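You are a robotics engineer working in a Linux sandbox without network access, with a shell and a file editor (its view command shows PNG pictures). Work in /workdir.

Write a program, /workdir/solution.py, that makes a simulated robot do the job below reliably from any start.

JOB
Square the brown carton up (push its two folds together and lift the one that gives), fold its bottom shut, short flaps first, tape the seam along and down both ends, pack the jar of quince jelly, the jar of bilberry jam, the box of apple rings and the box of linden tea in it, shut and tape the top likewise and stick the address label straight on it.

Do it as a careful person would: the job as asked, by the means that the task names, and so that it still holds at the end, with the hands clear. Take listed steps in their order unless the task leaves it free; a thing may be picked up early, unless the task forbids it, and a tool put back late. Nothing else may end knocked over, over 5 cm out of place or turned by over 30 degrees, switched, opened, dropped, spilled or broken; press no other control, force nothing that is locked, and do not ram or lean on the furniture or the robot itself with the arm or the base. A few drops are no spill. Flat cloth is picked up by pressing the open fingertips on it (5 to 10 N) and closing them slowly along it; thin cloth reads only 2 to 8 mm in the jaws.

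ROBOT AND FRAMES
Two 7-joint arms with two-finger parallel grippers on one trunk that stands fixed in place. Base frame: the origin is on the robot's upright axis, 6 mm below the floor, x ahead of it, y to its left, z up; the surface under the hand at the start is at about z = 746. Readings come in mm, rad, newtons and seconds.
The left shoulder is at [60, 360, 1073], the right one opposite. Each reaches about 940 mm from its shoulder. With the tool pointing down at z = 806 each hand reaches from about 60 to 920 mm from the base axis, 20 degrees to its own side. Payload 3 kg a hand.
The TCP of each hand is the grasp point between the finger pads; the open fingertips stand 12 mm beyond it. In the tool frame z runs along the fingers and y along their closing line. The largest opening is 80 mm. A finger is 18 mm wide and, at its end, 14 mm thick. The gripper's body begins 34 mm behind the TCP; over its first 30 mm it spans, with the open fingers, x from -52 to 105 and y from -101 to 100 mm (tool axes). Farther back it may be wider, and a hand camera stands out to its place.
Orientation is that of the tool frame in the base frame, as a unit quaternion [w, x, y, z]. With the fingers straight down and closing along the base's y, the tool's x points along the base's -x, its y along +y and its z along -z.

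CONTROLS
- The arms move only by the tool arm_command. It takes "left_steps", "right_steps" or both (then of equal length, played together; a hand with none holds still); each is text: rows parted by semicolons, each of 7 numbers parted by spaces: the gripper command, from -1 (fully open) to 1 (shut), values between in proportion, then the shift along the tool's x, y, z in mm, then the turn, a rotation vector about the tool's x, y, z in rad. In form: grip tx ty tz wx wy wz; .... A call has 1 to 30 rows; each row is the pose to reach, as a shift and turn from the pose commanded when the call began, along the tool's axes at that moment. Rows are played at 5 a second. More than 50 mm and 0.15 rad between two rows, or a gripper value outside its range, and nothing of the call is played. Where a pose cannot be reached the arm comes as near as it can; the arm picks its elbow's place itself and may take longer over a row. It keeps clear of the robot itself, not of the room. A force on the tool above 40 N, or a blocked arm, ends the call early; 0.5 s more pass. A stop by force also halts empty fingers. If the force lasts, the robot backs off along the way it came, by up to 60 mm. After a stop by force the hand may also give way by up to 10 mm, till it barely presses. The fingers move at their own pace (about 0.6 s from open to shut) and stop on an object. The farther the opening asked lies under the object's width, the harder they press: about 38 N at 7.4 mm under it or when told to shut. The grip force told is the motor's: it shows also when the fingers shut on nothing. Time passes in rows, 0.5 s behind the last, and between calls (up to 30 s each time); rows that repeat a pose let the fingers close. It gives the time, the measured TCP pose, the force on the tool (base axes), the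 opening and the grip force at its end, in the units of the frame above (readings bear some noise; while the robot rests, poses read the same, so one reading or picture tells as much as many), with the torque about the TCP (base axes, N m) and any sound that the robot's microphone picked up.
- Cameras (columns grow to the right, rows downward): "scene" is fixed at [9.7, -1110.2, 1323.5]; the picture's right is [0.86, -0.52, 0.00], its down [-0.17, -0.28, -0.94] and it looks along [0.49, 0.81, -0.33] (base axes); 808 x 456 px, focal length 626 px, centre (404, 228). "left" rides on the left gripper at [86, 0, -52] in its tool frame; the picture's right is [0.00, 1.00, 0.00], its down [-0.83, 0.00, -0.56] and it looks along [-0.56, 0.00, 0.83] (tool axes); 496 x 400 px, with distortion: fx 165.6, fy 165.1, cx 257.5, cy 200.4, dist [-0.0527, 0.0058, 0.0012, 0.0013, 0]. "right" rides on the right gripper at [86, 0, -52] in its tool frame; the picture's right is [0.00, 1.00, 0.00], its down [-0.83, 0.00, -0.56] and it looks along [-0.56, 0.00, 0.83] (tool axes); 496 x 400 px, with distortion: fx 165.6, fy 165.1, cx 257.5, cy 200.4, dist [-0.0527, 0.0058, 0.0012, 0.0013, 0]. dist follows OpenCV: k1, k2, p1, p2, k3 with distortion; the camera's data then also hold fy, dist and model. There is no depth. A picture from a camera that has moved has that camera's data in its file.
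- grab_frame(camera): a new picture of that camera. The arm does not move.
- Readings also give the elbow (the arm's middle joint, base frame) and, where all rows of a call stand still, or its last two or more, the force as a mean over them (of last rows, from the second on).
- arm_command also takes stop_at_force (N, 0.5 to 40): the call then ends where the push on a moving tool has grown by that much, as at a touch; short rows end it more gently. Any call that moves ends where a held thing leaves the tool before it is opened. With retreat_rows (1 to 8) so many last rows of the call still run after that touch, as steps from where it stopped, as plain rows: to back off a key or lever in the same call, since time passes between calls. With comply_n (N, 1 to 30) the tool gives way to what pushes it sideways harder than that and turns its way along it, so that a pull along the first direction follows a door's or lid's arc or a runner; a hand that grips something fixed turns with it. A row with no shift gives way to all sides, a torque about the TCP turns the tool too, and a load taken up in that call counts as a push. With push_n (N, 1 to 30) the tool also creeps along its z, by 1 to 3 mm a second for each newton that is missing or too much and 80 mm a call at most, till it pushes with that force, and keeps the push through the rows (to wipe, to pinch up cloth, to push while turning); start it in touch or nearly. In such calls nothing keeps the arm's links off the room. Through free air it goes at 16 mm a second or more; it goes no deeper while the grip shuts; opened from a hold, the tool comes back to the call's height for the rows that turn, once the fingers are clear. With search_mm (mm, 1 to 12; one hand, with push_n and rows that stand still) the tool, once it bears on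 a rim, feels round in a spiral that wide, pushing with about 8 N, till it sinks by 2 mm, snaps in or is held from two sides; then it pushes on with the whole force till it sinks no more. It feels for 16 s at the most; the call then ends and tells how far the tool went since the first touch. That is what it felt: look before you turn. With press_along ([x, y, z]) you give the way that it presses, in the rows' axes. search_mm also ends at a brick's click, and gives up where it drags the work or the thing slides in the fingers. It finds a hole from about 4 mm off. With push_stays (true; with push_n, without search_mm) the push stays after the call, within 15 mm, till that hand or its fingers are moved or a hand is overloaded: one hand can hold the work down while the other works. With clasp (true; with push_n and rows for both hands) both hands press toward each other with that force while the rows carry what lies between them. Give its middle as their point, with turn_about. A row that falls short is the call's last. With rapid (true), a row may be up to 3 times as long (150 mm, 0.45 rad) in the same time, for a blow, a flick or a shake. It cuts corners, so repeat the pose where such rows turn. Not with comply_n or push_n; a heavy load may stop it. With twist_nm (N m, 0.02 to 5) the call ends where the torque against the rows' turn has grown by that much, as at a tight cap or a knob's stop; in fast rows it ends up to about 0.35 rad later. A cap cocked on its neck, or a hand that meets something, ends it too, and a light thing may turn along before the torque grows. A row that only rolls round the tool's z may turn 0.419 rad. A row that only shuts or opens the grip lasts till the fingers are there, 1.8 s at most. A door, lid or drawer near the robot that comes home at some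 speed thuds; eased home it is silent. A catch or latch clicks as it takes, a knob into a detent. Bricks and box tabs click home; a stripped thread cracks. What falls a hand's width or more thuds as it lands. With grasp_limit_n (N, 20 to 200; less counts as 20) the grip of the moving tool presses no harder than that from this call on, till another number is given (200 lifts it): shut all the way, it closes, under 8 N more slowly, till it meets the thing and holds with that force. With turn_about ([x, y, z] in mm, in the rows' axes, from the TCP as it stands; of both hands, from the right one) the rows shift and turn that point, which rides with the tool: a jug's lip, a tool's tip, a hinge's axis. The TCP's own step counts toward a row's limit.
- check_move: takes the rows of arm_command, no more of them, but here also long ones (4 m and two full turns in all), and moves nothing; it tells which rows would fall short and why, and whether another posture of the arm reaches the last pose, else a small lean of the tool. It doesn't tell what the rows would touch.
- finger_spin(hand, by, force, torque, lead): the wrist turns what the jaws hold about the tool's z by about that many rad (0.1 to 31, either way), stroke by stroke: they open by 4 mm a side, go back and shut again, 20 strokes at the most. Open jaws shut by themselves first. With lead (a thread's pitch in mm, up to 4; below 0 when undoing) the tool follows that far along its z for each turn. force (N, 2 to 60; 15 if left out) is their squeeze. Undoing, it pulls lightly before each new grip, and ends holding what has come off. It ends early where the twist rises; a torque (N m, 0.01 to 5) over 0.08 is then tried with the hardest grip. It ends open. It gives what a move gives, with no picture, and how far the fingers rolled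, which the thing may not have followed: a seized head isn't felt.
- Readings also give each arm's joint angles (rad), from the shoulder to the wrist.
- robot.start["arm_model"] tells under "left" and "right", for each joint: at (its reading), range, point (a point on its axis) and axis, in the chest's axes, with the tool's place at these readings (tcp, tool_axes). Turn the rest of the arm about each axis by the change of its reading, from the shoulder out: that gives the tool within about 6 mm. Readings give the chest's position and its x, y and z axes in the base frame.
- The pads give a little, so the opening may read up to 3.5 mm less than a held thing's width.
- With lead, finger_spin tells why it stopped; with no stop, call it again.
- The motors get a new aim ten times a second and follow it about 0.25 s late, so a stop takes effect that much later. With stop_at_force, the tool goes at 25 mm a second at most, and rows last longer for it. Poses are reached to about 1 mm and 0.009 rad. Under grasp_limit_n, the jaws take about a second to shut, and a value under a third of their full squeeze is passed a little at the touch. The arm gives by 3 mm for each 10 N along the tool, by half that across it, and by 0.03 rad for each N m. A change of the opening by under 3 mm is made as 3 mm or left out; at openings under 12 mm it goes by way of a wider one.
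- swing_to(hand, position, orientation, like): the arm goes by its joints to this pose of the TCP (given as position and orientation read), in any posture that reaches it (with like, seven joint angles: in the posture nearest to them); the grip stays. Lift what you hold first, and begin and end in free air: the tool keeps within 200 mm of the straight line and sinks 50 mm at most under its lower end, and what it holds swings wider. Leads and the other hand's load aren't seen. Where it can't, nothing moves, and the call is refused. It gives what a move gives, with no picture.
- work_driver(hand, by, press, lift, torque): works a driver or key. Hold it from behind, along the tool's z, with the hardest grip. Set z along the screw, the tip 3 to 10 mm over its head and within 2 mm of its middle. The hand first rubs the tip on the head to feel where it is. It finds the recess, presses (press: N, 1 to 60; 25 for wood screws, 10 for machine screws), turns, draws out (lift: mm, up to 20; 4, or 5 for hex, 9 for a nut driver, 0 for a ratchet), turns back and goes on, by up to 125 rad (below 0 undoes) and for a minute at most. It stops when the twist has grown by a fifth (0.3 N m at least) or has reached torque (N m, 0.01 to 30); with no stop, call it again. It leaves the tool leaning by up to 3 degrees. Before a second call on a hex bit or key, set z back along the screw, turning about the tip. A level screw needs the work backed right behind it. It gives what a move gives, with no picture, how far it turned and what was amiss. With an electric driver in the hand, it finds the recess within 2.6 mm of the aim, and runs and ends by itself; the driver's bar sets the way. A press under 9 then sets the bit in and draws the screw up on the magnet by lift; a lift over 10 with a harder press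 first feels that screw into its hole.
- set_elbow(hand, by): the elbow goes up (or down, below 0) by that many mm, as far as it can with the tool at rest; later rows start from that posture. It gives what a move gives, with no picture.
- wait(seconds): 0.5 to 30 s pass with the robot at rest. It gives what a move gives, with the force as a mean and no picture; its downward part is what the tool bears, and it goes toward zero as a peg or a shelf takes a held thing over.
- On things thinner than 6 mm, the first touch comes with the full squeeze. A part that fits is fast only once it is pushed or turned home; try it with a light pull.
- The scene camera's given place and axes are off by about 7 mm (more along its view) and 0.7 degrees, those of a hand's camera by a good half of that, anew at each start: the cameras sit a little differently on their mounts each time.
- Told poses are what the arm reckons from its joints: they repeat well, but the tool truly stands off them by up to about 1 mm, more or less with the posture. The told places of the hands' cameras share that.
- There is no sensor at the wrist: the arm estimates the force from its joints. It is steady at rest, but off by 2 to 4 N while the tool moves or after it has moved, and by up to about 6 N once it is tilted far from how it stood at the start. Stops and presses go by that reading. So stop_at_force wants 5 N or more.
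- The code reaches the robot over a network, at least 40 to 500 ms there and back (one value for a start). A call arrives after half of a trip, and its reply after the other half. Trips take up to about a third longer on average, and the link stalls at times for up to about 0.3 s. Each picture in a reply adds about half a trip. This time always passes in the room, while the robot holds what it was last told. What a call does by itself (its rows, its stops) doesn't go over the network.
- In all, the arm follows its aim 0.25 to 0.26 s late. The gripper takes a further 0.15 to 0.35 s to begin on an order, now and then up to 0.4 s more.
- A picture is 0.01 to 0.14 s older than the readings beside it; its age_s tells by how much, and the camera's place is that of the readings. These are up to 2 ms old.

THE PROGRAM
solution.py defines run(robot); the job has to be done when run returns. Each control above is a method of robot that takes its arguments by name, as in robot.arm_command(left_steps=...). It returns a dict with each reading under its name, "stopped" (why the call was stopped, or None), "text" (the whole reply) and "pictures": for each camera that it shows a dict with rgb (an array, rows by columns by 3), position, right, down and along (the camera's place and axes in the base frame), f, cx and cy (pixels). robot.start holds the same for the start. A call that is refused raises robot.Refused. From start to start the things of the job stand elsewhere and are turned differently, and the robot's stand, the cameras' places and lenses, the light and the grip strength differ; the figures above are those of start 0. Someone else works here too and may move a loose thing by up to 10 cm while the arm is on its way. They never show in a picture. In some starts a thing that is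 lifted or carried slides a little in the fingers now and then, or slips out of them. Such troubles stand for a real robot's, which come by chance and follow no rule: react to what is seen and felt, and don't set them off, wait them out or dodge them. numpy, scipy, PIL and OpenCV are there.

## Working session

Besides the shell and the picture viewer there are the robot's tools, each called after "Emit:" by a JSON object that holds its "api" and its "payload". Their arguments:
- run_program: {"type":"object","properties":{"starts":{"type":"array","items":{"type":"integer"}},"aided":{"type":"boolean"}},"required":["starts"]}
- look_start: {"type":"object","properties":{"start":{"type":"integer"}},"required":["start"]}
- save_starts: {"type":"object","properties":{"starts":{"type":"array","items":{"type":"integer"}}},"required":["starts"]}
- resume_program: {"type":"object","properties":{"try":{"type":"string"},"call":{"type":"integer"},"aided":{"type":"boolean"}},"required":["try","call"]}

Start 0 reads:
time_s: 0.0
left_position: [604.1, 252.6, 1071.8]
left_orientation: [0.0, 0.0, 1.0, 0.0]
left_force: [0.0, 0.0, 0.0]
left_torque: [0.0, 0.0, 0.0]
left_finger_gap: 80.1
left_finger_force: 0.1
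left_joint angles: [0.138, 0.021, 0.058, 2.042, -0.002, 1.08, 0.195]
left_elbow: [146.9, 342.9, 1386.8]
right_position: [602.4, -179.7, 1074.4]
right_orientation: [0.0, 0.0, 1.0, 0.0]
right_force: [0.0, 0.0, 0.0]
right_torque: [0.0, 0.0, 0.0]
right_finger_gap: 80.1
right_finger_force: 0.0
right_joint angles: [0.237, 0.07, 0.086, 1.974, -0.007, 1.1, 0.326]
right_elbow: [158.9, -328.9, 1382.8]
chest position: [-0.0, 0.1, 1073.1]
chest axes: [[1.0, -0.0001, 0.0], [0.0001, 1.0, 0.0], [0.0, 0.0, 1.0]]
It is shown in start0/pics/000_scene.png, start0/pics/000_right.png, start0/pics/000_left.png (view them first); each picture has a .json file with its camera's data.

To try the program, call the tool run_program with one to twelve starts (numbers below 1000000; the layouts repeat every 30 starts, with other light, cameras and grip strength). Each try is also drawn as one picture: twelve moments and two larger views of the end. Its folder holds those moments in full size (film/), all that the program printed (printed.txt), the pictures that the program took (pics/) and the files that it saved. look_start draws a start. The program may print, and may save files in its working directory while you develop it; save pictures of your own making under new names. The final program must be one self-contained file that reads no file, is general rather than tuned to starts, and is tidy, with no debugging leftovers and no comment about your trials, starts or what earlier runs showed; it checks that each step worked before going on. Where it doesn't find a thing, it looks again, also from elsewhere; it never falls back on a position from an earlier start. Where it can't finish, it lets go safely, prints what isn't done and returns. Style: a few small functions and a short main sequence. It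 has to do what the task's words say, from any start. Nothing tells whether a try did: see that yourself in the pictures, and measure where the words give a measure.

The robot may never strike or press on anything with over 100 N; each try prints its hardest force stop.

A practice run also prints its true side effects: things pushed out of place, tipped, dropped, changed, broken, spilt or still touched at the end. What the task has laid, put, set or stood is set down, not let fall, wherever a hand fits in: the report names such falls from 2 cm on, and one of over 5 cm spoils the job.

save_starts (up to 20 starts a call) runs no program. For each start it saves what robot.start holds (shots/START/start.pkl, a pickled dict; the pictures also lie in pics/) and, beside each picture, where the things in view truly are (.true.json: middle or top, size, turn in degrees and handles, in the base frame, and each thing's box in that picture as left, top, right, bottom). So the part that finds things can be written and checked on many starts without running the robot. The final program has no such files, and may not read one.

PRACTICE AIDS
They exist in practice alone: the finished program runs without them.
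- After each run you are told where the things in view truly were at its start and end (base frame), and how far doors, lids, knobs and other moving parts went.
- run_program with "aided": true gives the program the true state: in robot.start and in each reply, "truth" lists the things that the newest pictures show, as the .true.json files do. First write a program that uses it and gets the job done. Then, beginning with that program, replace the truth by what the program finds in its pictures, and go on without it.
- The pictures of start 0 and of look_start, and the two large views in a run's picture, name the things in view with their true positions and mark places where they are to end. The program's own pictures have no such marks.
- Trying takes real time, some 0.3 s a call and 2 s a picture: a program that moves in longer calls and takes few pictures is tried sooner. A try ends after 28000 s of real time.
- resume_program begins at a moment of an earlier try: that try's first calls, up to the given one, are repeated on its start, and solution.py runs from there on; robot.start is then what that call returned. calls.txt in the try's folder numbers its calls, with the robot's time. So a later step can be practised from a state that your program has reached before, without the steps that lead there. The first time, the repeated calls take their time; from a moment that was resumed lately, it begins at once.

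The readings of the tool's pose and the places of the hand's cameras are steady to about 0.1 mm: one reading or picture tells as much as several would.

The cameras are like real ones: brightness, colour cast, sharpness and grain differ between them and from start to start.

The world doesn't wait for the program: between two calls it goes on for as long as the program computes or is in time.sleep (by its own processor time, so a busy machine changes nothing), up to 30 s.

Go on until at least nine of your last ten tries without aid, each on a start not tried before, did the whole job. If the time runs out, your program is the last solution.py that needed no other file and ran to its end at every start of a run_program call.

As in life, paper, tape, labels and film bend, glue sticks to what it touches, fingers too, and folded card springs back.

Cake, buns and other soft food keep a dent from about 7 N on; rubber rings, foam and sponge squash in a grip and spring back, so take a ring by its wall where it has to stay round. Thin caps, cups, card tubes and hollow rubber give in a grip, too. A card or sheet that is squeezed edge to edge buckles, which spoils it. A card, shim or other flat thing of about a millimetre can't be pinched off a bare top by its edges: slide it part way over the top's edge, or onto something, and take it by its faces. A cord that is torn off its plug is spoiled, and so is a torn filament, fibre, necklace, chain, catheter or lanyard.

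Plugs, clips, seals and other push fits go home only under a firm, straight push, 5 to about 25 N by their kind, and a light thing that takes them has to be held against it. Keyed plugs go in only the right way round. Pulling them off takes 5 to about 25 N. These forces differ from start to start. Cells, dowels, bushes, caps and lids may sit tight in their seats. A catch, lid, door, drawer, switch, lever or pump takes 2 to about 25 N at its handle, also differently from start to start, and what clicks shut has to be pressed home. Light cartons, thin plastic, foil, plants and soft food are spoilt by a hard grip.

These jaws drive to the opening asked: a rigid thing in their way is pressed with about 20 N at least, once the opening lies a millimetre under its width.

```bash
cd /workdir && ls -laR . | head -50 && cat start0/pics/*.json; nproc; free -g; python3 -c "import sys; print(sys.version)"; pip list 2>/dev/null
```

```text
.:
total 16
drwxr-xr-x  4 agent agent 4096 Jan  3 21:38 .
drwxr-xr-x 22 root  root  4096 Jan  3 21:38 ..
drwxr-xr-x  2 agent agent 4096 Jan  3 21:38 pics
drwxr-xr-x  3 agent agent 4096 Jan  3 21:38 start0

./pics:
total 8
drwxr-xr-x 2 agent agent 4096 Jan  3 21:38 .
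drwxr-xr-x 4 agent agent 4096 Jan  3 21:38 ..

./start0:
total 12
drwxr-xr-x 3 agent agent 4096 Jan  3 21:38 .
drwxr-xr-x 4 agent agent 4096 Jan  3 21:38 ..
drwxr-xr-x 2 agent agent 4096 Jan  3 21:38 pics

./start0/pics:
total 1088
drwxr-xr-x 2 agent agent   4096 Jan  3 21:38 .
drwxr-xr-x 3 agent agent   4096 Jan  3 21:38 ..
-rw-r--r-- 1 agent agent    270 Jan  1  1970 000_left.json
-rw-r--r-- 1 agent agent 257943 Jan  1  1970 000_left.png
-rw-r--r-- 1 agent agent    271 Jan  1  1970 000_right.json
-rw-r--r-- 1 agent agent 260156 Jan  1  1970 000_right.png
-rw-r--r-- 1 agent agent    196 Jan  1  1970 000_scene.json
-rw-r--r-- 1 agent agent 570743 Jan  1  1970 000_scene.png
{"position": [518.0, 253.0, 1123.8], "right": [0.0003, 1.0, 0.0009], "down": [0.8274, -0.0008, 0.5616], "along": [0.5616, 0.0006, -0.8274], "f": 165.6, "cx": 257.5, "cy": 200.4, "fy": 165.1, "dist": [-0.0527, 0.0058, 0.0012, 0.0013, 0], "model": "radial", "age_s": 0.13}{"position": [516.0, -179.5, 1126.8], "right": [-0.0003, 1.0, 0.0007], "down": [0.8271, -0.0002, 0.562], "along": [0.562, 0.0007, -0.8271], "f": 165.6, "cx": 257.5, "cy": 200.4, "fy": 165.1, "dist": [-0.0527, 0.0058, 0.0012, 0.0013, 0], "model": "radial", "age_s": 0.109}{"position": [9.7, -1110.2, 1323.5], "right": [0.8567, -0.5157, 0.0], "down": [-0.1688, -0.2804, -0.9449], "along": [0.4873, 0.8096, -0.3272], "f": 626.4, "cx": 404.0, "cy": 228.0, "age_s": 0.136}2
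               total        used        free      shared  buff/cache   available
Mem:               3           0           3           0           0           3
Swap:              0           0           0
3.13.15 (main, Aug  5 2026, 12:25:43) [GCC 15.3.0]
```

View /workdir/start0/pics/000_scene.png

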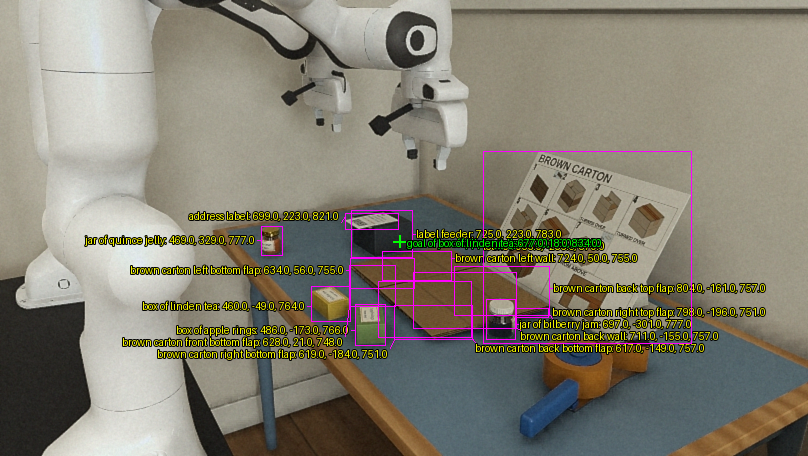

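View /workdir/start0/pics/000_right.png

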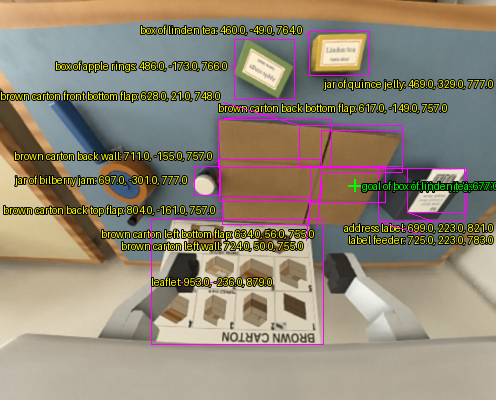

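View /workdir/start0/pics/000_left.png

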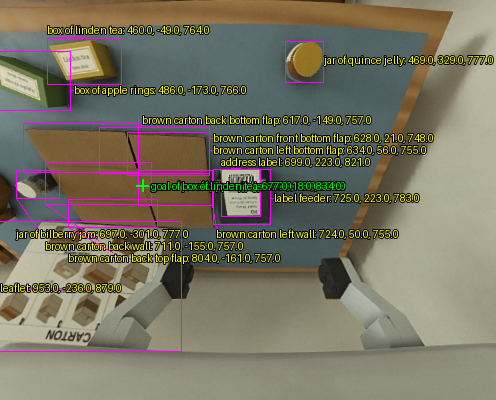

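Emit:
{"api": "save_starts", "payload": {"starts": [0,1,2,3,4,5,6,7,8,9,10,11]}}

```text
shots/0: start.pkl, pics/000_scene.true.json, pics/000_right.true.json, pics/000_left.true.json
shots/1: start.pkl, pics/000_scene.true.json, pics/000_right.true.json, pics/000_left.true.json
shots/2: start.pkl, pics/000_scene.true.json, pics/000_right.true.json, pics/000_left.true.json
shots/3: start.pkl, pics/000_scene.true.json, pics/000_right.true.json, pics/000_left.true.json
shots/4: start.pkl, pics/000_scene.true.json, pics/000_right.true.json, pics/000_left.true.json
shots/5: start.pkl, pics/000_scene.true.json, pics/000_right.true.json, pics/000_left.true.json
shots/6: start.pkl, pics/000_scene.true.json, pics/000_right.true.json, pics/000_left.true.json
shots/7: start.pkl, pics/000_scene.true.json, pics/000_right.true.json, pics/000_left.true.json
shots/8: start.pkl, pics/000_scene.true.json, pics/000_right.true.json, pics/000_left.true.json
shots/9: start.pkl, pics/000_scene.true.json, pics/000_right.true.json, pics/000_left.true.json
shots/10: start.pkl, pics/000_scene.true.json, pics/000_right.true.json, pics/000_left.true.json
shots/11: start.pkl, pics/000_scene.true.json, pics/000_right.true.json, pics/000_left.true.json
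```

```bash
cd /workdir && ls -R shots | head -30; python3 -c "
import numpy, scipy, cv2, PIL; print(numpy.__version__, scipy.__version__, cv2.__version__, PIL.__version__)
import pkgutil; print(sorted(m.name for m in pkgutil.iter_modules() if 'site-packages' in str(m.module_finder)))"; df -h /workdir
```

```text
shots:
0
1
10
11
2
3
4
5
6
7
8
9

shots/0:
pics
start.pkl

shots/0/pics:
000_left.json
000_left.png
000_left.true.json
000_right.json
000_right.png
000_right.true.json
000_scene.json
000_scene.png
000_scene.true.json

shots/1:
2.3.5 1.16.1 4.12.0 12.3.0
['OpenGL', 'PIL', 'absl', 'etils', 'fsspec', 'glfw', 'importlib_resources', 'mujoco', 'numpy', 'scipy', 'typing_extensions', 'zipp']
Filesystem      Size  Used Avail Use% Mounted on
/dev/vda        252G  1.4G   80G   2% /
```

```bash
cd /workdir && cat shots/0/pics/000_scene.true.json; echo; cat shots/0/pics/000_right.true.json; echo; python3 -c "
import pickle
d=pickle.load(open('shots/0/start.pkl','rb'))
for k,v in d.items():
    if k=='pictures':
        for c,p in v.items(): print(c,{a:(b if a!='rgb' else b.shape) for a,b in p.items()})
    else: print(k,':',v)
"
```

```text
{"time_s": 0.0, "things": [{"name": "jar of quince jelly", "centre": [469.0, 329.0, 777.0], "size": [52.0, 52.0, 62.0], "yaw": -66.0, "tilt": 0, "foot_top_z": [746.0, 808.0], "box": [261, 226, 282, 255]}, {"name": "brown carton inside", "top": [677.0, 18.0, 834.0], "size": [228.0, 158.0], "yaw": -94.0}, {"name": "jar of bilberry jam", "centre": [697.0, -301.0, 777.0], "size": [52.0, 52.0, 62.0], "yaw": 77.0, "tilt": 0, "foot_top_z": [746.0, 808.0], "box": [486, 299, 515, 339]}, {"name": "box of apple rings", "centre": [486.0, -173.0, 766.0], "size": [52.0, 85.0, 40.0], "yaw": 155.0, "tilt": 0, "foot_top_z": [746.0, 786.0], "box": [355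, 304, 385, 345]}, {"name": "box of linden tea", "centre": [460.0, -49.0, 764.0], "size": [48.0, 75.0, 36.0], "yaw": 3.0, "tilt": 0, "foot_top_z": [746.0, 782.0], "box": [311, 286, 350, 321]}, {"name": "address label", "centre": [699.0, 223.0, 821.0], "size": [76.0, 114.0, 0.0], "yaw": -88.0, "tilt": 0, "foot_top_z": [820.0, 822.0], "box": [345, 213, 398, 229]}, {"name": "label feeder", "centre": [725.0, 223.0, 783.0], "size": [120.0, 118.0, 75.0], "yaw": -88.0, "tilt": 0, "foot_top_z": [746.0, 821.0], "box": [351, 210, 412, 257]}, {"name": "brown carton back bottom flap", "centre": [617.0, -149.0, 757.0], "handles": [[580.0, -185.0, 757.0]], "moves": "turns", "axis": [-0.07, -1.0, 0.0], "pivot": [660.0, -151.0, 757.0], "now": 0.0, "shut_open": [90.0, 0.0], "box": [378, 281, 471, 337]}, {"name": "brown carton right bottom flap", "centre": [619.0, -184.0, 751.0], "handles": [[586.0, -154.0, 750.0]], "moves": "turns", "axis": [0.07, 1.0, -0.03], "pivot": [662.0, -187.0, 751.0], "now": -0.0, "shut_open": [90.0, 0.0], "box": [394, 305, 472, 339]}, {"name": "brown carton back wall", "centre": [711.0, -155.0, 757.0], "moves": "turns", "axis": [-1.0, 0.07, 0.0], "pivot": [703.0, -274.0, 756.0], "now": 178.0, "shut_open": [90.0, 0.0], "box": [413, 272, 516, 328]}, {"name": "brown carton left bottom flap", "centre": [634.0, 56.0, 755.0], "handles": [[598.0, 31.0, 755.0]], "moves": "turns", "axis": [-0.07, -1.0, 0.03], "pivot": [677.0, 53.0, 755.0], "now": 0.0, "shut_open": [90.0, 0.0], "box": [350, 258, 414, 288]}, {"name": "brown carton back top flap", "centre": [804.0, -161.0, 757.0], "handles": [[839.0, -163.0, 757.0]], "moves": "turns", "axis": [0.07, 1.0, 0.0], "pivot": [761.0, -158.0, 757.0], "now": 0.0, "shut_open": [90.0, 0.0], "box": [454, 266, 549, 315]}, {"name": "brown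 carton right top flap", "centre": [798.0, -196.0, 751.0], "handles": [[833.0, -198.0, 751.0]], "moves": "turns", "axis": [-0.07, -1.0, 0.03], "pivot": [755.0, -193.0, 751.0], "now": -0.0, "shut_open": [90.0, 0.0], "box": [516, 308, 548, 317]}, {"name": "brown carton front bottom flap", "centre": [628.0, 21.0, 748.0], "handles": [[596.0, 62.0, 748.0]], "moves": "turns", "axis": [0.07, 1.0, 0.0], "pivot": [671.0, 18.0, 748.0], "now": 0.0, "shut_open": [90.0, 0.0], "box": [349, 265, 395, 306]}, {"name": "brown carton left wall", "centre": [724.0, 50.0, 755.0], "moves": "turns", "axis": [-1.0, 0.07, 0.0], "pivot": [718.0, -35.0, 756.0], "now": 2.0, "shut_open": [90.0, 0.0], "box": [382, 251, 451, 280]}, {"name": "leaflet", "centre": [953.0, -236.0, 879.0], "size": [420.0, 193.0, 265.0], "yaw": -93.0, "tilt": 0, "foot_top_z": [746.0, 1011.0], "box": [483, 151, 691, 343]}]}
{"time_s": 0.0, "things": [{"name": "jar of quince jelly", "centre": [469.0, 329.0, 777.0], "size": [52.0, 52.0, 62.0], "yaw": -66.0, "tilt": 0, "foot_top_z": [746.0, 808.0], "box": [503, 61, 522, 90]}, {"name": "brown carton inside", "top": [677.0, 18.0, 834.0], "size": [228.0, 158.0], "yaw": -94.0}, {"name": "jar of bilberry jam", "centre": [697.0, -301.0, 777.0], "size": [52.0, 52.0, 62.0], "yaw": 77.0, "tilt": 0, "foot_top_z": [746.0, 808.0], "box": [194, 166, 220, 195]}, {"name": "box of apple rings", "centre": [486.0, -173.0, 766.0], "size": [52.0, 85.0, 40.0], "yaw": 155.0, "tilt": 0, "foot_top_z": [746.0, 786.0], "box": [234, 39, 294, 99]}, {"name": "box of linden tea", "centre": [460.0, -49.0, 764.0], "size": [48.0, 75.0, 36.0], "yaw": 3.0, "tilt": 0, "foot_top_z": [746.0, 782.0], "box": [309, 31, 369, 75]}, {"name": "address label", "centre": [699.0, 223.0, 821.0], "size": [76.0, 114.0, 0.0], "yaw":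 -88.0, "tilt": 0, "foot_top_z": [820.0, 822.0], "box": [407, 168, 466, 212]}, {"name": "label feeder", "centre": [725.0, 223.0, 783.0], "size": [120.0, 118.0, 75.0], "yaw": -88.0, "tilt": 0, "foot_top_z": [746.0, 821.0], "box": [378, 168, 464, 221]}, {"name": "brown carton back bottom flap", "centre": [617.0, -149.0, 757.0], "handles": [[580.0, -185.0, 757.0]], "moves": "turns", "axis": [-0.07, -1.0, 0.0], "pivot": [660.0, -151.0, 757.0], "now": 0.0, "shut_open": [90.0, 0.0], "box": [218, 119, 331, 167]}, {"name": "brown carton right bottom flap", "centre": [619.0, -184.0, 751.0], "handles": [[586.0, -154.0, 750.0]], "moves": "turns", "axis": [0.07, 1.0, -0.03], "pivot": [662.0, -187.0, 751.0], "now": -0.0, "shut_open": [90.0, 0.0]}, {"name": "brown carton back wall", "centre": [711.0, -155.0, 757.0], "moves": "turns", "axis": [-1.0, 0.07, 0.0], "pivot": [703.0, -274.0, 756.0], "now": 178.0, "shut_open": [90.0, 0.0], "box": [219, 159, 321, 201]}, {"name": "brown carton left bottom flap", "centre": [634.0, 56.0, 755.0], "handles": [[598.0, 31.0, 755.0]], "moves": "turns", "axis": [-0.07, -1.0, 0.03], "pivot": [677.0, 53.0, 755.0], "now": 0.0, "shut_open": [90.0, 0.0], "box": [321, 130, 402, 172]}, {"name": "brown carton back top flap", "centre": [804.0, -161.0, 757.0], "handles": [[839.0, -163.0, 757.0]], "moves": "turns", "axis": [0.07, 1.0, 0.0], "pivot": [761.0, -158.0, 757.0], "now": 0.0, "shut_open": [90.0, 0.0], "box": [222, 197, 309, 224]}, {"name": "brown carton right top flap", "centre": [798.0, -196.0, 751.0], "handles": [[833.0, -198.0, 751.0]], "moves": "turns", "axis": [-0.07, -1.0, 0.03], "pivot": [755.0, -193.0, 751.0], "now": -0.0, "shut_open": [90.0, 0.0]}, {"name": "brown carton front bottom flap", "centre": [628.0, 21.0, 748.0], "handles": [[596.0, 62.0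, 748.0]], "moves": "turns", "axis": [0.07, 1.0, 0.0], "pivot": [671.0, 18.0, 748.0], "now": 0.0, "shut_open": [90.0, 0.0], "box": [299, 125, 402, 166]}, {"name": "brown carton left wall", "centre": [724.0, 50.0, 755.0], "moves": "turns", "axis": [-1.0, 0.07, 0.0], "pivot": [718.0, -35.0, 756.0], "now": 2.0, "shut_open": [90.0, 0.0], "box": [310, 167, 385, 202]}, {"name": "leaflet", "centre": [953.0, -236.0, 879.0], "size": [420.0, 193.0, 265.0], "yaw": -93.0, "tilt": 0, "foot_top_z": [746.0, 1011.0], "box": [151, 219, 323, 344]}]}
stopped : None
text : time_s: 0.0
left_position: [604.1, 252.6, 1071.8]
left_orientation: [0.0, 0.0, 1.0, 0.0]
left_force: [0.0, 0.0, 0.0]
left_torque: [0.0, 0.0, 0.0]
left_finger_gap: 80.1
left_finger_force: 0.1
left_joint angles: [0.138, 0.021, 0.058, 2.042, -0.002, 1.08, 0.195]
left_elbow: [146.9, 342.9, 1386.8]
right_position: [602.4, -179.7, 1074.4]
right_orientation: [0.0, 0.0, 1.0, 0.0]
right_force: [0.0, 0.0, 0.0]
right_torque: [0.0, 0.0, 0.0]
right_finger_gap: 80.1
right_finger_force: 0.0
right_joint angles: [0.237, 0.07, 0.086, 1.974, -0.007, 1.1, 0.326]
right_elbow: [158.9, -328.9, 1382.8]
chest position: [-0.0, 0.1, 1073.1]
chest axes: [[1.0, -0.0001, 0.0], [0.0001, 1.0, 0.0], [0.0, 0.0, 1.0]]
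time_s : 0.0
left_position : [604.1, 252.6, 1071.8]
left_orientation : [0.0, 0.0, 1.0, 0.0]
left_force : [0.0, 0.0, 0.0]
left_torque : [0.0, 0.0, 0.0]
left_finger_gap : 80.1
left_finger_force : 0.1
left_joint angles : [0.138, 0.021, 0.058, 2.042, -0.002, 1.08, 0.195]
left_elbow : [146.9, 342.9, 1386.8]
right_position : [602.4, -179.7, 1074.4]
right_orientation : [0.0, 0.0, 1.0, 0.0]
right_force : [0.0, 0.0, 0.0]
right_torque : [0.0, 0.0, 0.0]
right_finger_gap : 80.1
right_finger_force : 0.0
right_joint angles : [0.237, 0.07, 0.086, 1.974, -0.007, 1.1, 0.326]
right_elbow : [158.9, -328.9, 1382.8]
chest position : [-0.0, 0.1, 1073.1]
chest axes : [[1.0, -0.0001, 0.0], [0.0001, 1.0, 0.0], [0.0, 0.0, 1.0]]
scene {'position': array([    9.7, -1110.2,  1323.5]), 'right': array([ 0.8567, -0.5157,  0.    ]), 'down': array([-0.1688, -0.2804, -0.9449]), 'along': array([ 0.4873,  0.8096, -0.3272]), 'f': 626.4, 'cx': 404.0, 'cy': 228.0, 'age_s': 0.136, 'rgb': (456, 808, 3)}
right {'position': array([ 516. , -179.5, 1126.8]), 'right': array([-3.e-04,  1.e+00,  7.e-04]), 'down': array([ 8.271e-01, -2.000e-04,  5.620e-01]), 'along': array([ 5.620e-01,  7.000e-04, -8.271e-01]), 'f': 165.6, 'cx': 257.5, 'cy': 200.4, 'fy': 165.1, 'dist': array([-0.0527,  0.0058,  0.0012,  0.0013,  0.    ]), 'model': 'radial', 'age_s': 0.109, 'rgb': (400, 496, 3)}
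left {'position': array([ 518. ,  253. , 1123.8]), 'right': array([3.e-04, 1.e+00, 9.e-04]), 'down': array([ 8.274e-01, -8.000e-04,  5.616e-01]), 'along': array([ 5.616e-01,  6.000e-04, -8.274e-01]), 'f': 165.6, 'cx': 257.5, 'cy': 200.4, 'fy': 165.1, 'dist': array([-0.0527,  0.0058,  0.0012,  0.0013,  0.    ]), 'model': 'radial', 'age_s': 0.13, 'rgb': (400, 496, 3)}
arm_model : {'left': {'at': [0.13718, 0.02077, 0.05794, 2.04134, -0.00157, 1.07949, 0.1953], 'range': [[-2.86234, 2.86234], [-1.72788, 1.72788], [-2.86234, 2.86234], [0.10472, 3.03687], [-2.86234, 2.86234], [-0.57596, 3.12414], [-3.64774, 2.07694]], 'point': [[60.0, 360.0, 0.0], [60.0, 360.0, 0.0], [66.5, 359.1, 315.9], [147.4, 343.1, 314.2], [517.7, 269.8, 205.9], [517.7, 269.8, 205.9], [604.1, 252.7, 98.9]], 'axis': [[0.0, 0.0, -1.0], [0.1368, 0.9906, 0.0], [-0.0205, 0.0028, -0.9998], [0.1939, 0.981, -0.0012], [-0.8649, 0.1715, 0.4717], [0.1946, 0.9809, 0.0001], [-0.0001, -0.0001, 1.0]], 'slides': [False, False, False, False, False, False, False], 'tcp': [604.1, 252.7, -1.1], 'tool_axes': [[-1.0, 0.0005, -0.0001], [0.0005, 1.0, 0.0001], [0.0001, 0.0001, -1.0]]}, 'right': {'at': [0.23702, 0.06929, 0.08604, 1.97344, -0.00663, 1.09903, 0.32603], 'range': [[-2.86234, 2.86234], [-1.72788, 1.72788], [-2.86234, 2.86234], [0.10472, 3.03687], [-2.86234, 2.86234], [-0.57596, 3.12414], [-3.64774, 2.07694]], 'point': [[60.0, -360.0, 0.0], [60.0, -360.0, 0.0], [81.3, -354.9, 315.2], [159.3, -328.7, 309.5], [519.1, -207.7, 208.5], [519.1, -207.7, 208.5], [602.4, -179.5, 101.5]], 'axis': [[0.0, 0.0, 1.0], [-0.2349, 0.972, 0.0], [0.0674, 0.0163, 0.9976], [-0.3174, 0.9483, 0.006], [0.8438, 0.2853, -0.4545], [-0.3203, 0.9473, 0.0], [0.0, 0.0, -1.0]], 'slides': [False, False, False, False, False, False, False], 'tcp': [602.4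, -179.5, 1.5], 'tool_axes': [[-1.0, 0.0, 0.0], [0.0, 1.0, 0.0], [0.0, 0.0, -1.0]]}}
```

View /workdir/shots/0/pics/000_scene.png

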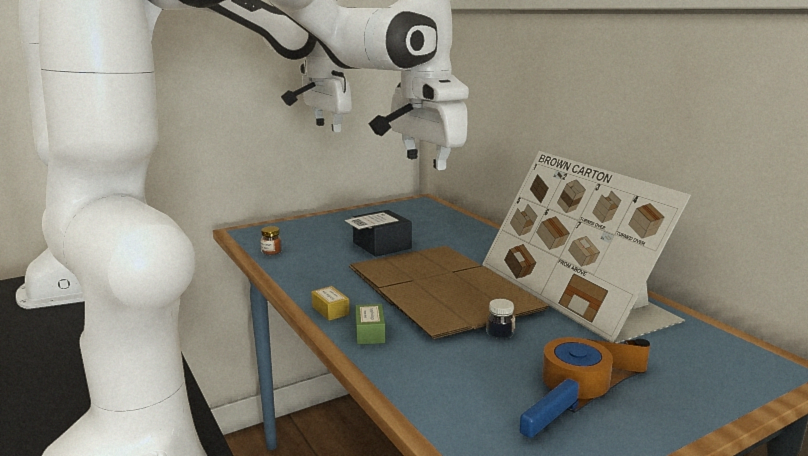

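```bash
cd /workdir && mkdir -p tmp && cat > tmp/mont.py <<'E'
import sys,cv2,numpy as np
def mont(files,out,cols=2,scale=1):
    ims=[cv2.imread(f) for f in files]
    for im,f in zip(ims,files): cv2.putText(im,f[-34:],(5,15),0,0.45,(0,0,255),1)
    h=max(i.shape[0] for i in ims);w=max(i.shape[1] for i in ims)
    rows=(len(ims)+cols-1)//cols
    M=np.zeros((rows*h,cols*w,3),np.uint8)
    for k,i in enumerate(ims): M[k//cols*h:k//cols*h+i.shape[0],k%cols*w:k%cols*w+i.shape[1]]=i
    if scale!=1: M=cv2.resize(M,None,fx=scale,fy=scale,interpolation=cv2.INTER_AREA if scale<1 else cv2.INTER_CUBIC)
    cv2.imwrite(out,M)
if __name__=='__main__':
    mont(sys.argv[4:],sys.argv[1],int(sys.argv[2]),float(sys.argv[3]))
E
python3 tmp/mont.py tmp/m.png 3 0.75 shots/{1,2,3,4,5,6,7,8,9}/pics/000_scene.png
python3 - <<'E'
import json
for s in range(12):
    T={}
    for c in ['scene','left','right']:
        for t in json.load(open(f'/workdir/shots/{s}/pics/000_{c}.true.json'))['things']: T[t['name']]=t
    print('---',s)
    for n,t in T.items():
        if 'flap' in n or 'wall' in n: continue
        print('  ',n,t.get('centre',t.get('top')),t.get('size'),t.get('yaw'))
E
```

```text
--- 0
   jar of quince jelly [469.0, 329.0, 777.0] [52.0, 52.0, 62.0] -66.0
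   brown carton inside [677.0, 18.0, 834.0] [228.0, 158.0] -94.0
   jar of bilberry jam [697.0, -301.0, 777.0] [52.0, 52.0, 62.0] 77.0
   box of apple rings [486.0, -173.0, 766.0] [52.0, 85.0, 40.0] 155.0
   box of linden tea [460.0, -49.0, 764.0] [48.0, 75.0, 36.0] 3.0
   address label [699.0, 223.0, 821.0] [76.0, 114.0, 0.0] -88.0
   label feeder [725.0, 223.0, 783.0] [120.0, 118.0, 75.0] -88.0
   leaflet [953.0, -236.0, 879.0] [420.0, 193.0, 265.0] -93.0
--- 1
   jar of quince jelly [420.0, 257.0, 771.0] [52.0, 52.0, 62.0] 8.0
   brown carton inside [475.0, -2.0, 829.0] [228.0, 158.0] -94.0
   jar of bilberry jam [479.0, -364.0, 771.0] [52.0, 52.0, 62.0] -35.0
   box of apple rings [337.0, -310.0, 760.0] [52.0, 85.0, 40.0] -105.0
   box of linden tea [548.0, 176.0, 758.0] [48.0, 75.0, 36.0] -24.0
   address label [606.0, 296.0, 816.0] [76.0, 114.0, 0.0] -85.0
   label feeder [632.0, 298.0, 778.0] [120.0, 118.0, 75.0] -85.0
   leaflet [794.0, -281.0, 873.0] [420.0, 193.0, 265.0] -99.0
--- 2
   brown carton [469.0, -71.0, 752.0] [240.0, 101.0, 4.0] 2.0
   jar of quince jelly [386.0, 203.0, 781.0] [52.0, 52.0, 62.0] -160.0
   brown carton inside [470.0, -115.0, 838.0] [228.0, 158.0] 2.0
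   jar of bilberry jam [660.0, -278.0, 781.0] [52.0, 52.0, 62.0] -91.0
   box of apple rings [373.0, -291.0, 770.0] [52.0, 85.0, 40.0] -16.0
   box of linden tea [572.0, 311.0, 768.0] [48.0, 75.0, 36.0] -48.0
   address label [675.0, 151.0, 825.0] [76.0, 114.0, 0.0] -67.0
   label feeder [698.0, 161.0, 787.0] [120.0, 118.0, 75.0] -67.0
--- 3
   brown carton [459.0, 113.0, 750.0] [240.0, 101.0, 4.0] -50.0
   jar of quince jelly [467.0, 343.0, 779.0] [52.0, 52.0, 62.0] -24.0
   brown carton inside [424.0, 85.0, 836.0] [228.0, 158.0] -50.0
   jar of bilberry jam [405.0, -140.0, 779.0] [52.0, 52.0, 62.0] 23.0
   box of apple rings [357.0, -263.0, 768.0] [52.0, 85.0, 40.0] -89.0
   box of linden tea [497.0, 453.0, 766.0] [48.0, 75.0, 36.0] 68.0
   address label [650.0, 348.0, 823.0] [76.0, 114.0, 0.0] -81.0
   leaflet [838.0, -143.0, 880.0] [420.0, 193.0, 265.0] -97.0
   label feeder [675.0, 352.0, 785.0] [120.0, 118.0, 75.0] -81.0
--- 4
   brown carton [398.0, 49.0, 734.0] [240.0, 101.0, 4.0] -78.0
   jar of quince jelly [387.0, 241.0, 764.0] [52.0, 52.0, 62.0] 167.0
   brown carton inside [355.0, 40.0, 821.0] [228.0, 158.0] -78.0
   jar of bilberry jam [532.0, -302.0, 764.0] [52.0, 52.0, 62.0] -124.0
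   box of apple rings [408.0, -340.0, 753.0] [52.0, 85.0, 40.0] -149.0
   box of linden tea [516.0, 335.0, 751.0] [48.0, 75.0, 36.0] 95.0
   address label [673.0, 248.0, 808.0] [76.0, 114.0, 0.0] -59.0
   leaflet [762.0, -103.0, 865.0] [420.0, 193.0, 265.0] -73.0
   label feeder [695.0, 261.0, 770.0] [120.0, 118.0, 75.0] -59.0
--- 5
   jar of quince jelly [427.0, 408.0, 764.0] [52.0, 52.0, 62.0] 179.0
   brown carton inside [511.0, 136.0, 822.0] [228.0, 158.0] -88.0
   jar of bilberry jam [736.0, -221.0, 764.0] [52.0, 52.0, 62.0] 68.0
   box of apple rings [432.0, -239.0, 753.0] [52.0, 85.0, 40.0] -98.0
   box of linden tea [600.0, 367.0, 751.0] [48.0, 75.0, 36.0] 173.0
   address label [751.0, 377.0, 808.0] [76.0, 114.0, 0.0] -59.0
   label feeder [773.0, 390.0, 771.0] [120.0, 118.0, 75.0] -59.0
--- 6
   brown carton [584.0, 77.0, 741.0] [240.0, 101.0, 4.0] -120.0
   jar of quince jelly [439.0, 267.0, 770.0] [52.0, 52.0, 62.0] 25.0
   brown carton inside [545.0, 99.0, 828.0] [228.0, 158.0] -120.0
   jar of bilberry jam [546.0, -266.0, 770.0] [52.0, 52.0, 62.0] -114.0
   box of apple rings [431.0, -262.0, 759.0] [52.0, 85.0, 40.0] 78.0
   box of linden tea [645.0, 291.0, 757.0] [48.0, 75.0, 36.0] 177.0
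   address label [730.0, 309.0, 814.0] [76.0, 114.0, 0.0] -85.0
   label feeder [756.0, 311.0, 777.0] [120.0, 118.0, 75.0] -85.0
   blue tape gun [613.0, -446.0, 768.0] [307.0, 125.0, 58.0] 16.0
   leaflet [887.0, -16.0, 872.0] [420.0, 193.0, 265.0] -95.0
--- 7
   jar of quince jelly [555.0, 483.0, 771.0] [52.0, 52.0, 62.0] -58.0
   brown carton inside [464.0, 176.0, 828.0] [228.0, 158.0] -113.0
   jar of bilberry jam [623.0, -196.0, 771.0] [52.0, 52.0, 62.0] 139.0
   box of apple rings [490.0, -212.0, 760.0] [52.0, 85.0, 40.0] -133.0
   box of linden tea [508.0, 382.0, 758.0] [48.0, 75.0, 36.0] -77.0
   address label [686.0, 355.0, 815.0] [76.0, 114.0, 0.0] -83.0
   leaflet [811.0, -47.0, 872.0] [420.0, 193.0, 265.0] -84.0
--- 8
   jar of quince jelly [574.0, 196.0, 778.0] [52.0, 52.0, 62.0] 34.0
   brown carton inside [497.0, 32.0, 836.0] [228.0, 158.0] -109.0
   jar of bilberry jam [449.0, -302.0, 778.0] [52.0, 52.0, 62.0] -48.0
   box of apple rings [363.0, -278.0, 767.0] [52.0, 85.0, 40.0] -13.0
   box of linden tea [517.0, 363.0, 765.0] [48.0, 75.0, 36.0] -33.0
   address label [703.0, 247.0, 823.0] [76.0, 114.0, 0.0] -115.0
   label feeder [727.0, 236.0, 785.0] [120.0, 118.0, 75.0] -115.0
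   leaflet [886.0, -115.0, 880.0] [420.0, 193.0, 265.0] -92.0
--- 9
   brown carton [529.0, 36.0, 751.0] [240.0, 101.0, 4.0] -102.0
   jar of quince jelly [477.0, 304.0, 780.0] [52.0, 52.0, 62.0] -99.0
   brown carton inside [485.0, 45.0, 838.0] [228.0, 158.0] -102.0
   jar of bilberry jam [577.0, -345.0, 780.0] [52.0, 52.0, 62.0] 135.0
   box of apple rings [382.0, -324.0, 769.0] [52.0, 85.0, 40.0] -116.0
   box of linden tea [406.0, 286.0, 767.0] [48.0, 75.0, 36.0] 172.0
   address label [713.0, 178.0, 825.0] [76.0, 114.0, 0.0] -92.0
   label feeder [739.0, 177.0, 787.0] [120.0, 118.0, 75.0] -92.0
   blue tape gun [496.0, -491.0, 778.0] [307.0, 125.0, 58.0] 1.0
   leaflet [834.0, -161.0, 882.0] [420.0, 193.0, 265.0] -110.0
--- 10
   brown carton [577.0, -30.0, 743.0] [240.0, 101.0, 4.0] -107.0
   jar of quince jelly [412.0, 57.0, 772.0] [52.0, 52.0, 62.0] -3.0
   brown carton inside [534.0, -18.0, 829.0] [228.0, 158.0] -107.0
   jar of bilberry jam [666.0, -414.0, 772.0] [52.0, 52.0, 62.0] -117.0
   box of apple rings [519.0, -350.0, 761.0] [52.0, 85.0, 40.0] 74.0
   box of linden tea [611.0, 250.0, 759.0] [48.0, 75.0, 36.0] 147.0
   address label [738.0, 176.0, 816.0] [76.0, 114.0, 0.0] -117.0
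   label feeder [761.0, 165.0, 778.0] [120.0, 118.0, 75.0] -117.0
--- 11
   brown carton [419.0, 82.0, 734.0] [240.0, 101.0, 4.0] -72.0
   jar of quince jelly [496.0, 444.0, 763.0] [52.0, 52.0, 62.0] -140.0
   brown carton inside [377.0, 68.0, 820.0] [228.0, 158.0] -72.0
   jar of bilberry jam [517.0, -237.0, 763.0] [52.0, 52.0, 62.0] 124.0
   box of apple rings [301.0, -245.0, 752.0] [52.0, 85.0, 40.0] -163.0
   box of linden tea [595.0, 205.0, 750.0] [48.0, 75.0, 36.0] 125.0
   address label [726.0, 256.0, 807.0] [76.0, 114.0, 0.0] -112.0
   leaflet [740.0, -95.0, 864.0] [420.0, 193.0, 265.0] -93.0
   label feeder [750.0, 246.0, 769.0] [120.0, 118.0, 75.0] -112.0
```

View /workdir/tmp/m.png

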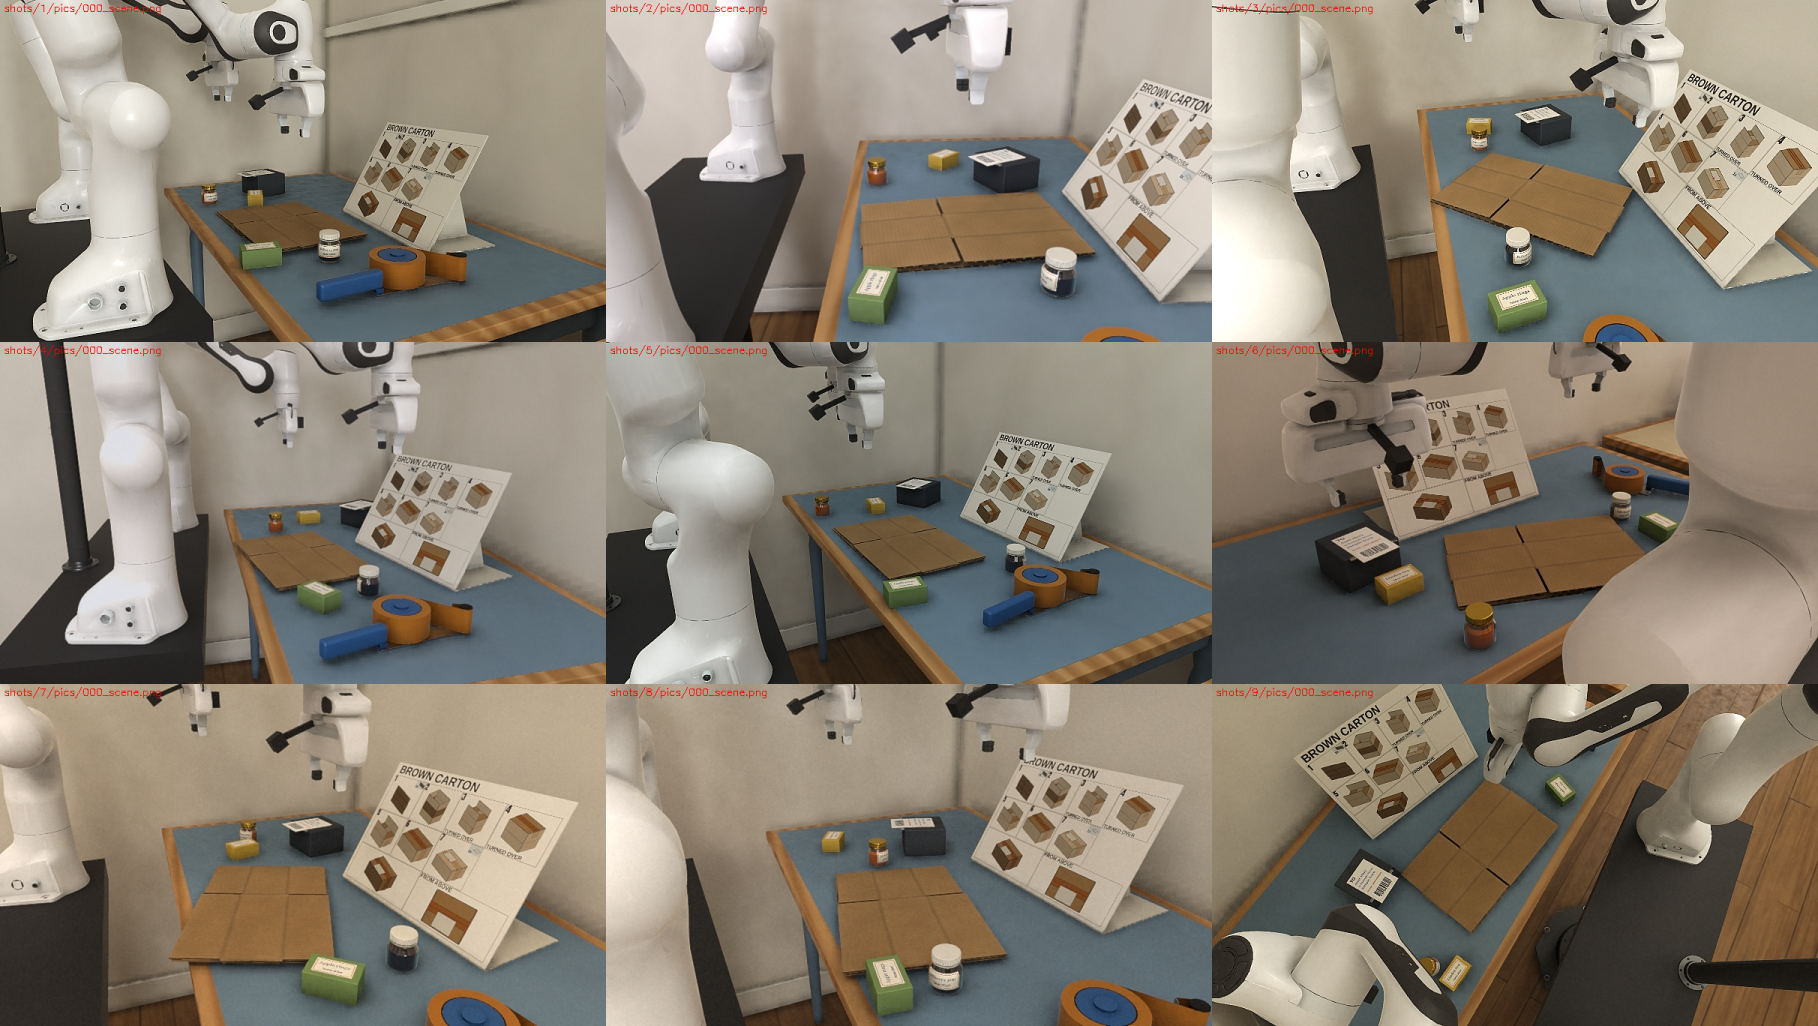

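Emit:
{"api": "save_starts", "payload": {"starts": [12,13,14,15,16,17,18,19,20,21,22,23,24,25,26,27,28,29]}}

```text
shots/12: start.pkl, pics/000_scene.true.json, pics/000_right.true.json, pics/000_left.true.json
shots/13: start.pkl, pics/000_scene.true.json, pics/000_right.true.json, pics/000_left.true.json
shots/14: start.pkl, pics/000_scene.true.json, pics/000_right.true.json, pics/000_left.true.json
shots/15: start.pkl, pics/000_scene.true.json, pics/000_right.true.json, pics/000_left.true.json
shots/16: start.pkl, pics/000_scene.true.json, pics/000_right.true.json, pics/000_left.true.json
shots/17: start.pkl, pics/000_scene.true.json, pics/000_right.true.json, pics/000_left.true.json
shots/18: start.pkl, pics/000_scene.true.json, pics/000_right.true.json, pics/000_left.true.json
shots/19: start.pkl, pics/000_scene.true.json, pics/000_right.true.json, pics/000_left.true.json
shots/20: start.pkl, pics/000_scene.true.json, pics/000_right.true.json, pics/000_left.true.json
shots/21: start.pkl, pics/000_scene.true.json, pics/000_right.true.json, pics/000_left.true.json
shots/22: start.pkl, pics/000_scene.true.json, pics/000_right.true.json, pics/000_left.true.json
shots/23: start.pkl, pics/000_scene.true.json, pics/000_right.true.json, pics/000_left.true.json
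shots/24: start.pkl, pics/000_scene.true.json, pics/000_right.true.json, pics/000_left.true.json
shots/25: start.pkl, pics/000_scene.true.json, pics/000_right.true.json, pics/000_left.true.json
shots/26: start.pkl, pics/000_scene.true.json, pics/000_right.true.json, pics/000_left.true.json
shots/27: start.pkl, pics/000_scene.true.json, pics/000_right.true.json, pics/000_left.true.json
shots/28: start.pkl, pics/000_scene.true.json, pics/000_right.true.json, pics/000_left.true.json
shots/29: start.pkl, pics/000_scene.true.json, pics/000_right.true.json, pics/000_left.true.json
```

```bash
cd /workdir && python3 - <<'E'
import cv2
a=cv2.imread('shots/3/pics/000_scene.png')[80:390,530:808]
b=cv2.imread('shots/7/pics/000_scene.png')[90:400,450:790]
import numpy as np
m=np.hstack([a,b])
cv2.imwrite('tmp/a.png',cv2.resize(m,None,fx=3,fy=3,interpolation=cv2.INTER_CUBIC))
E
```

```text
(no output)
```

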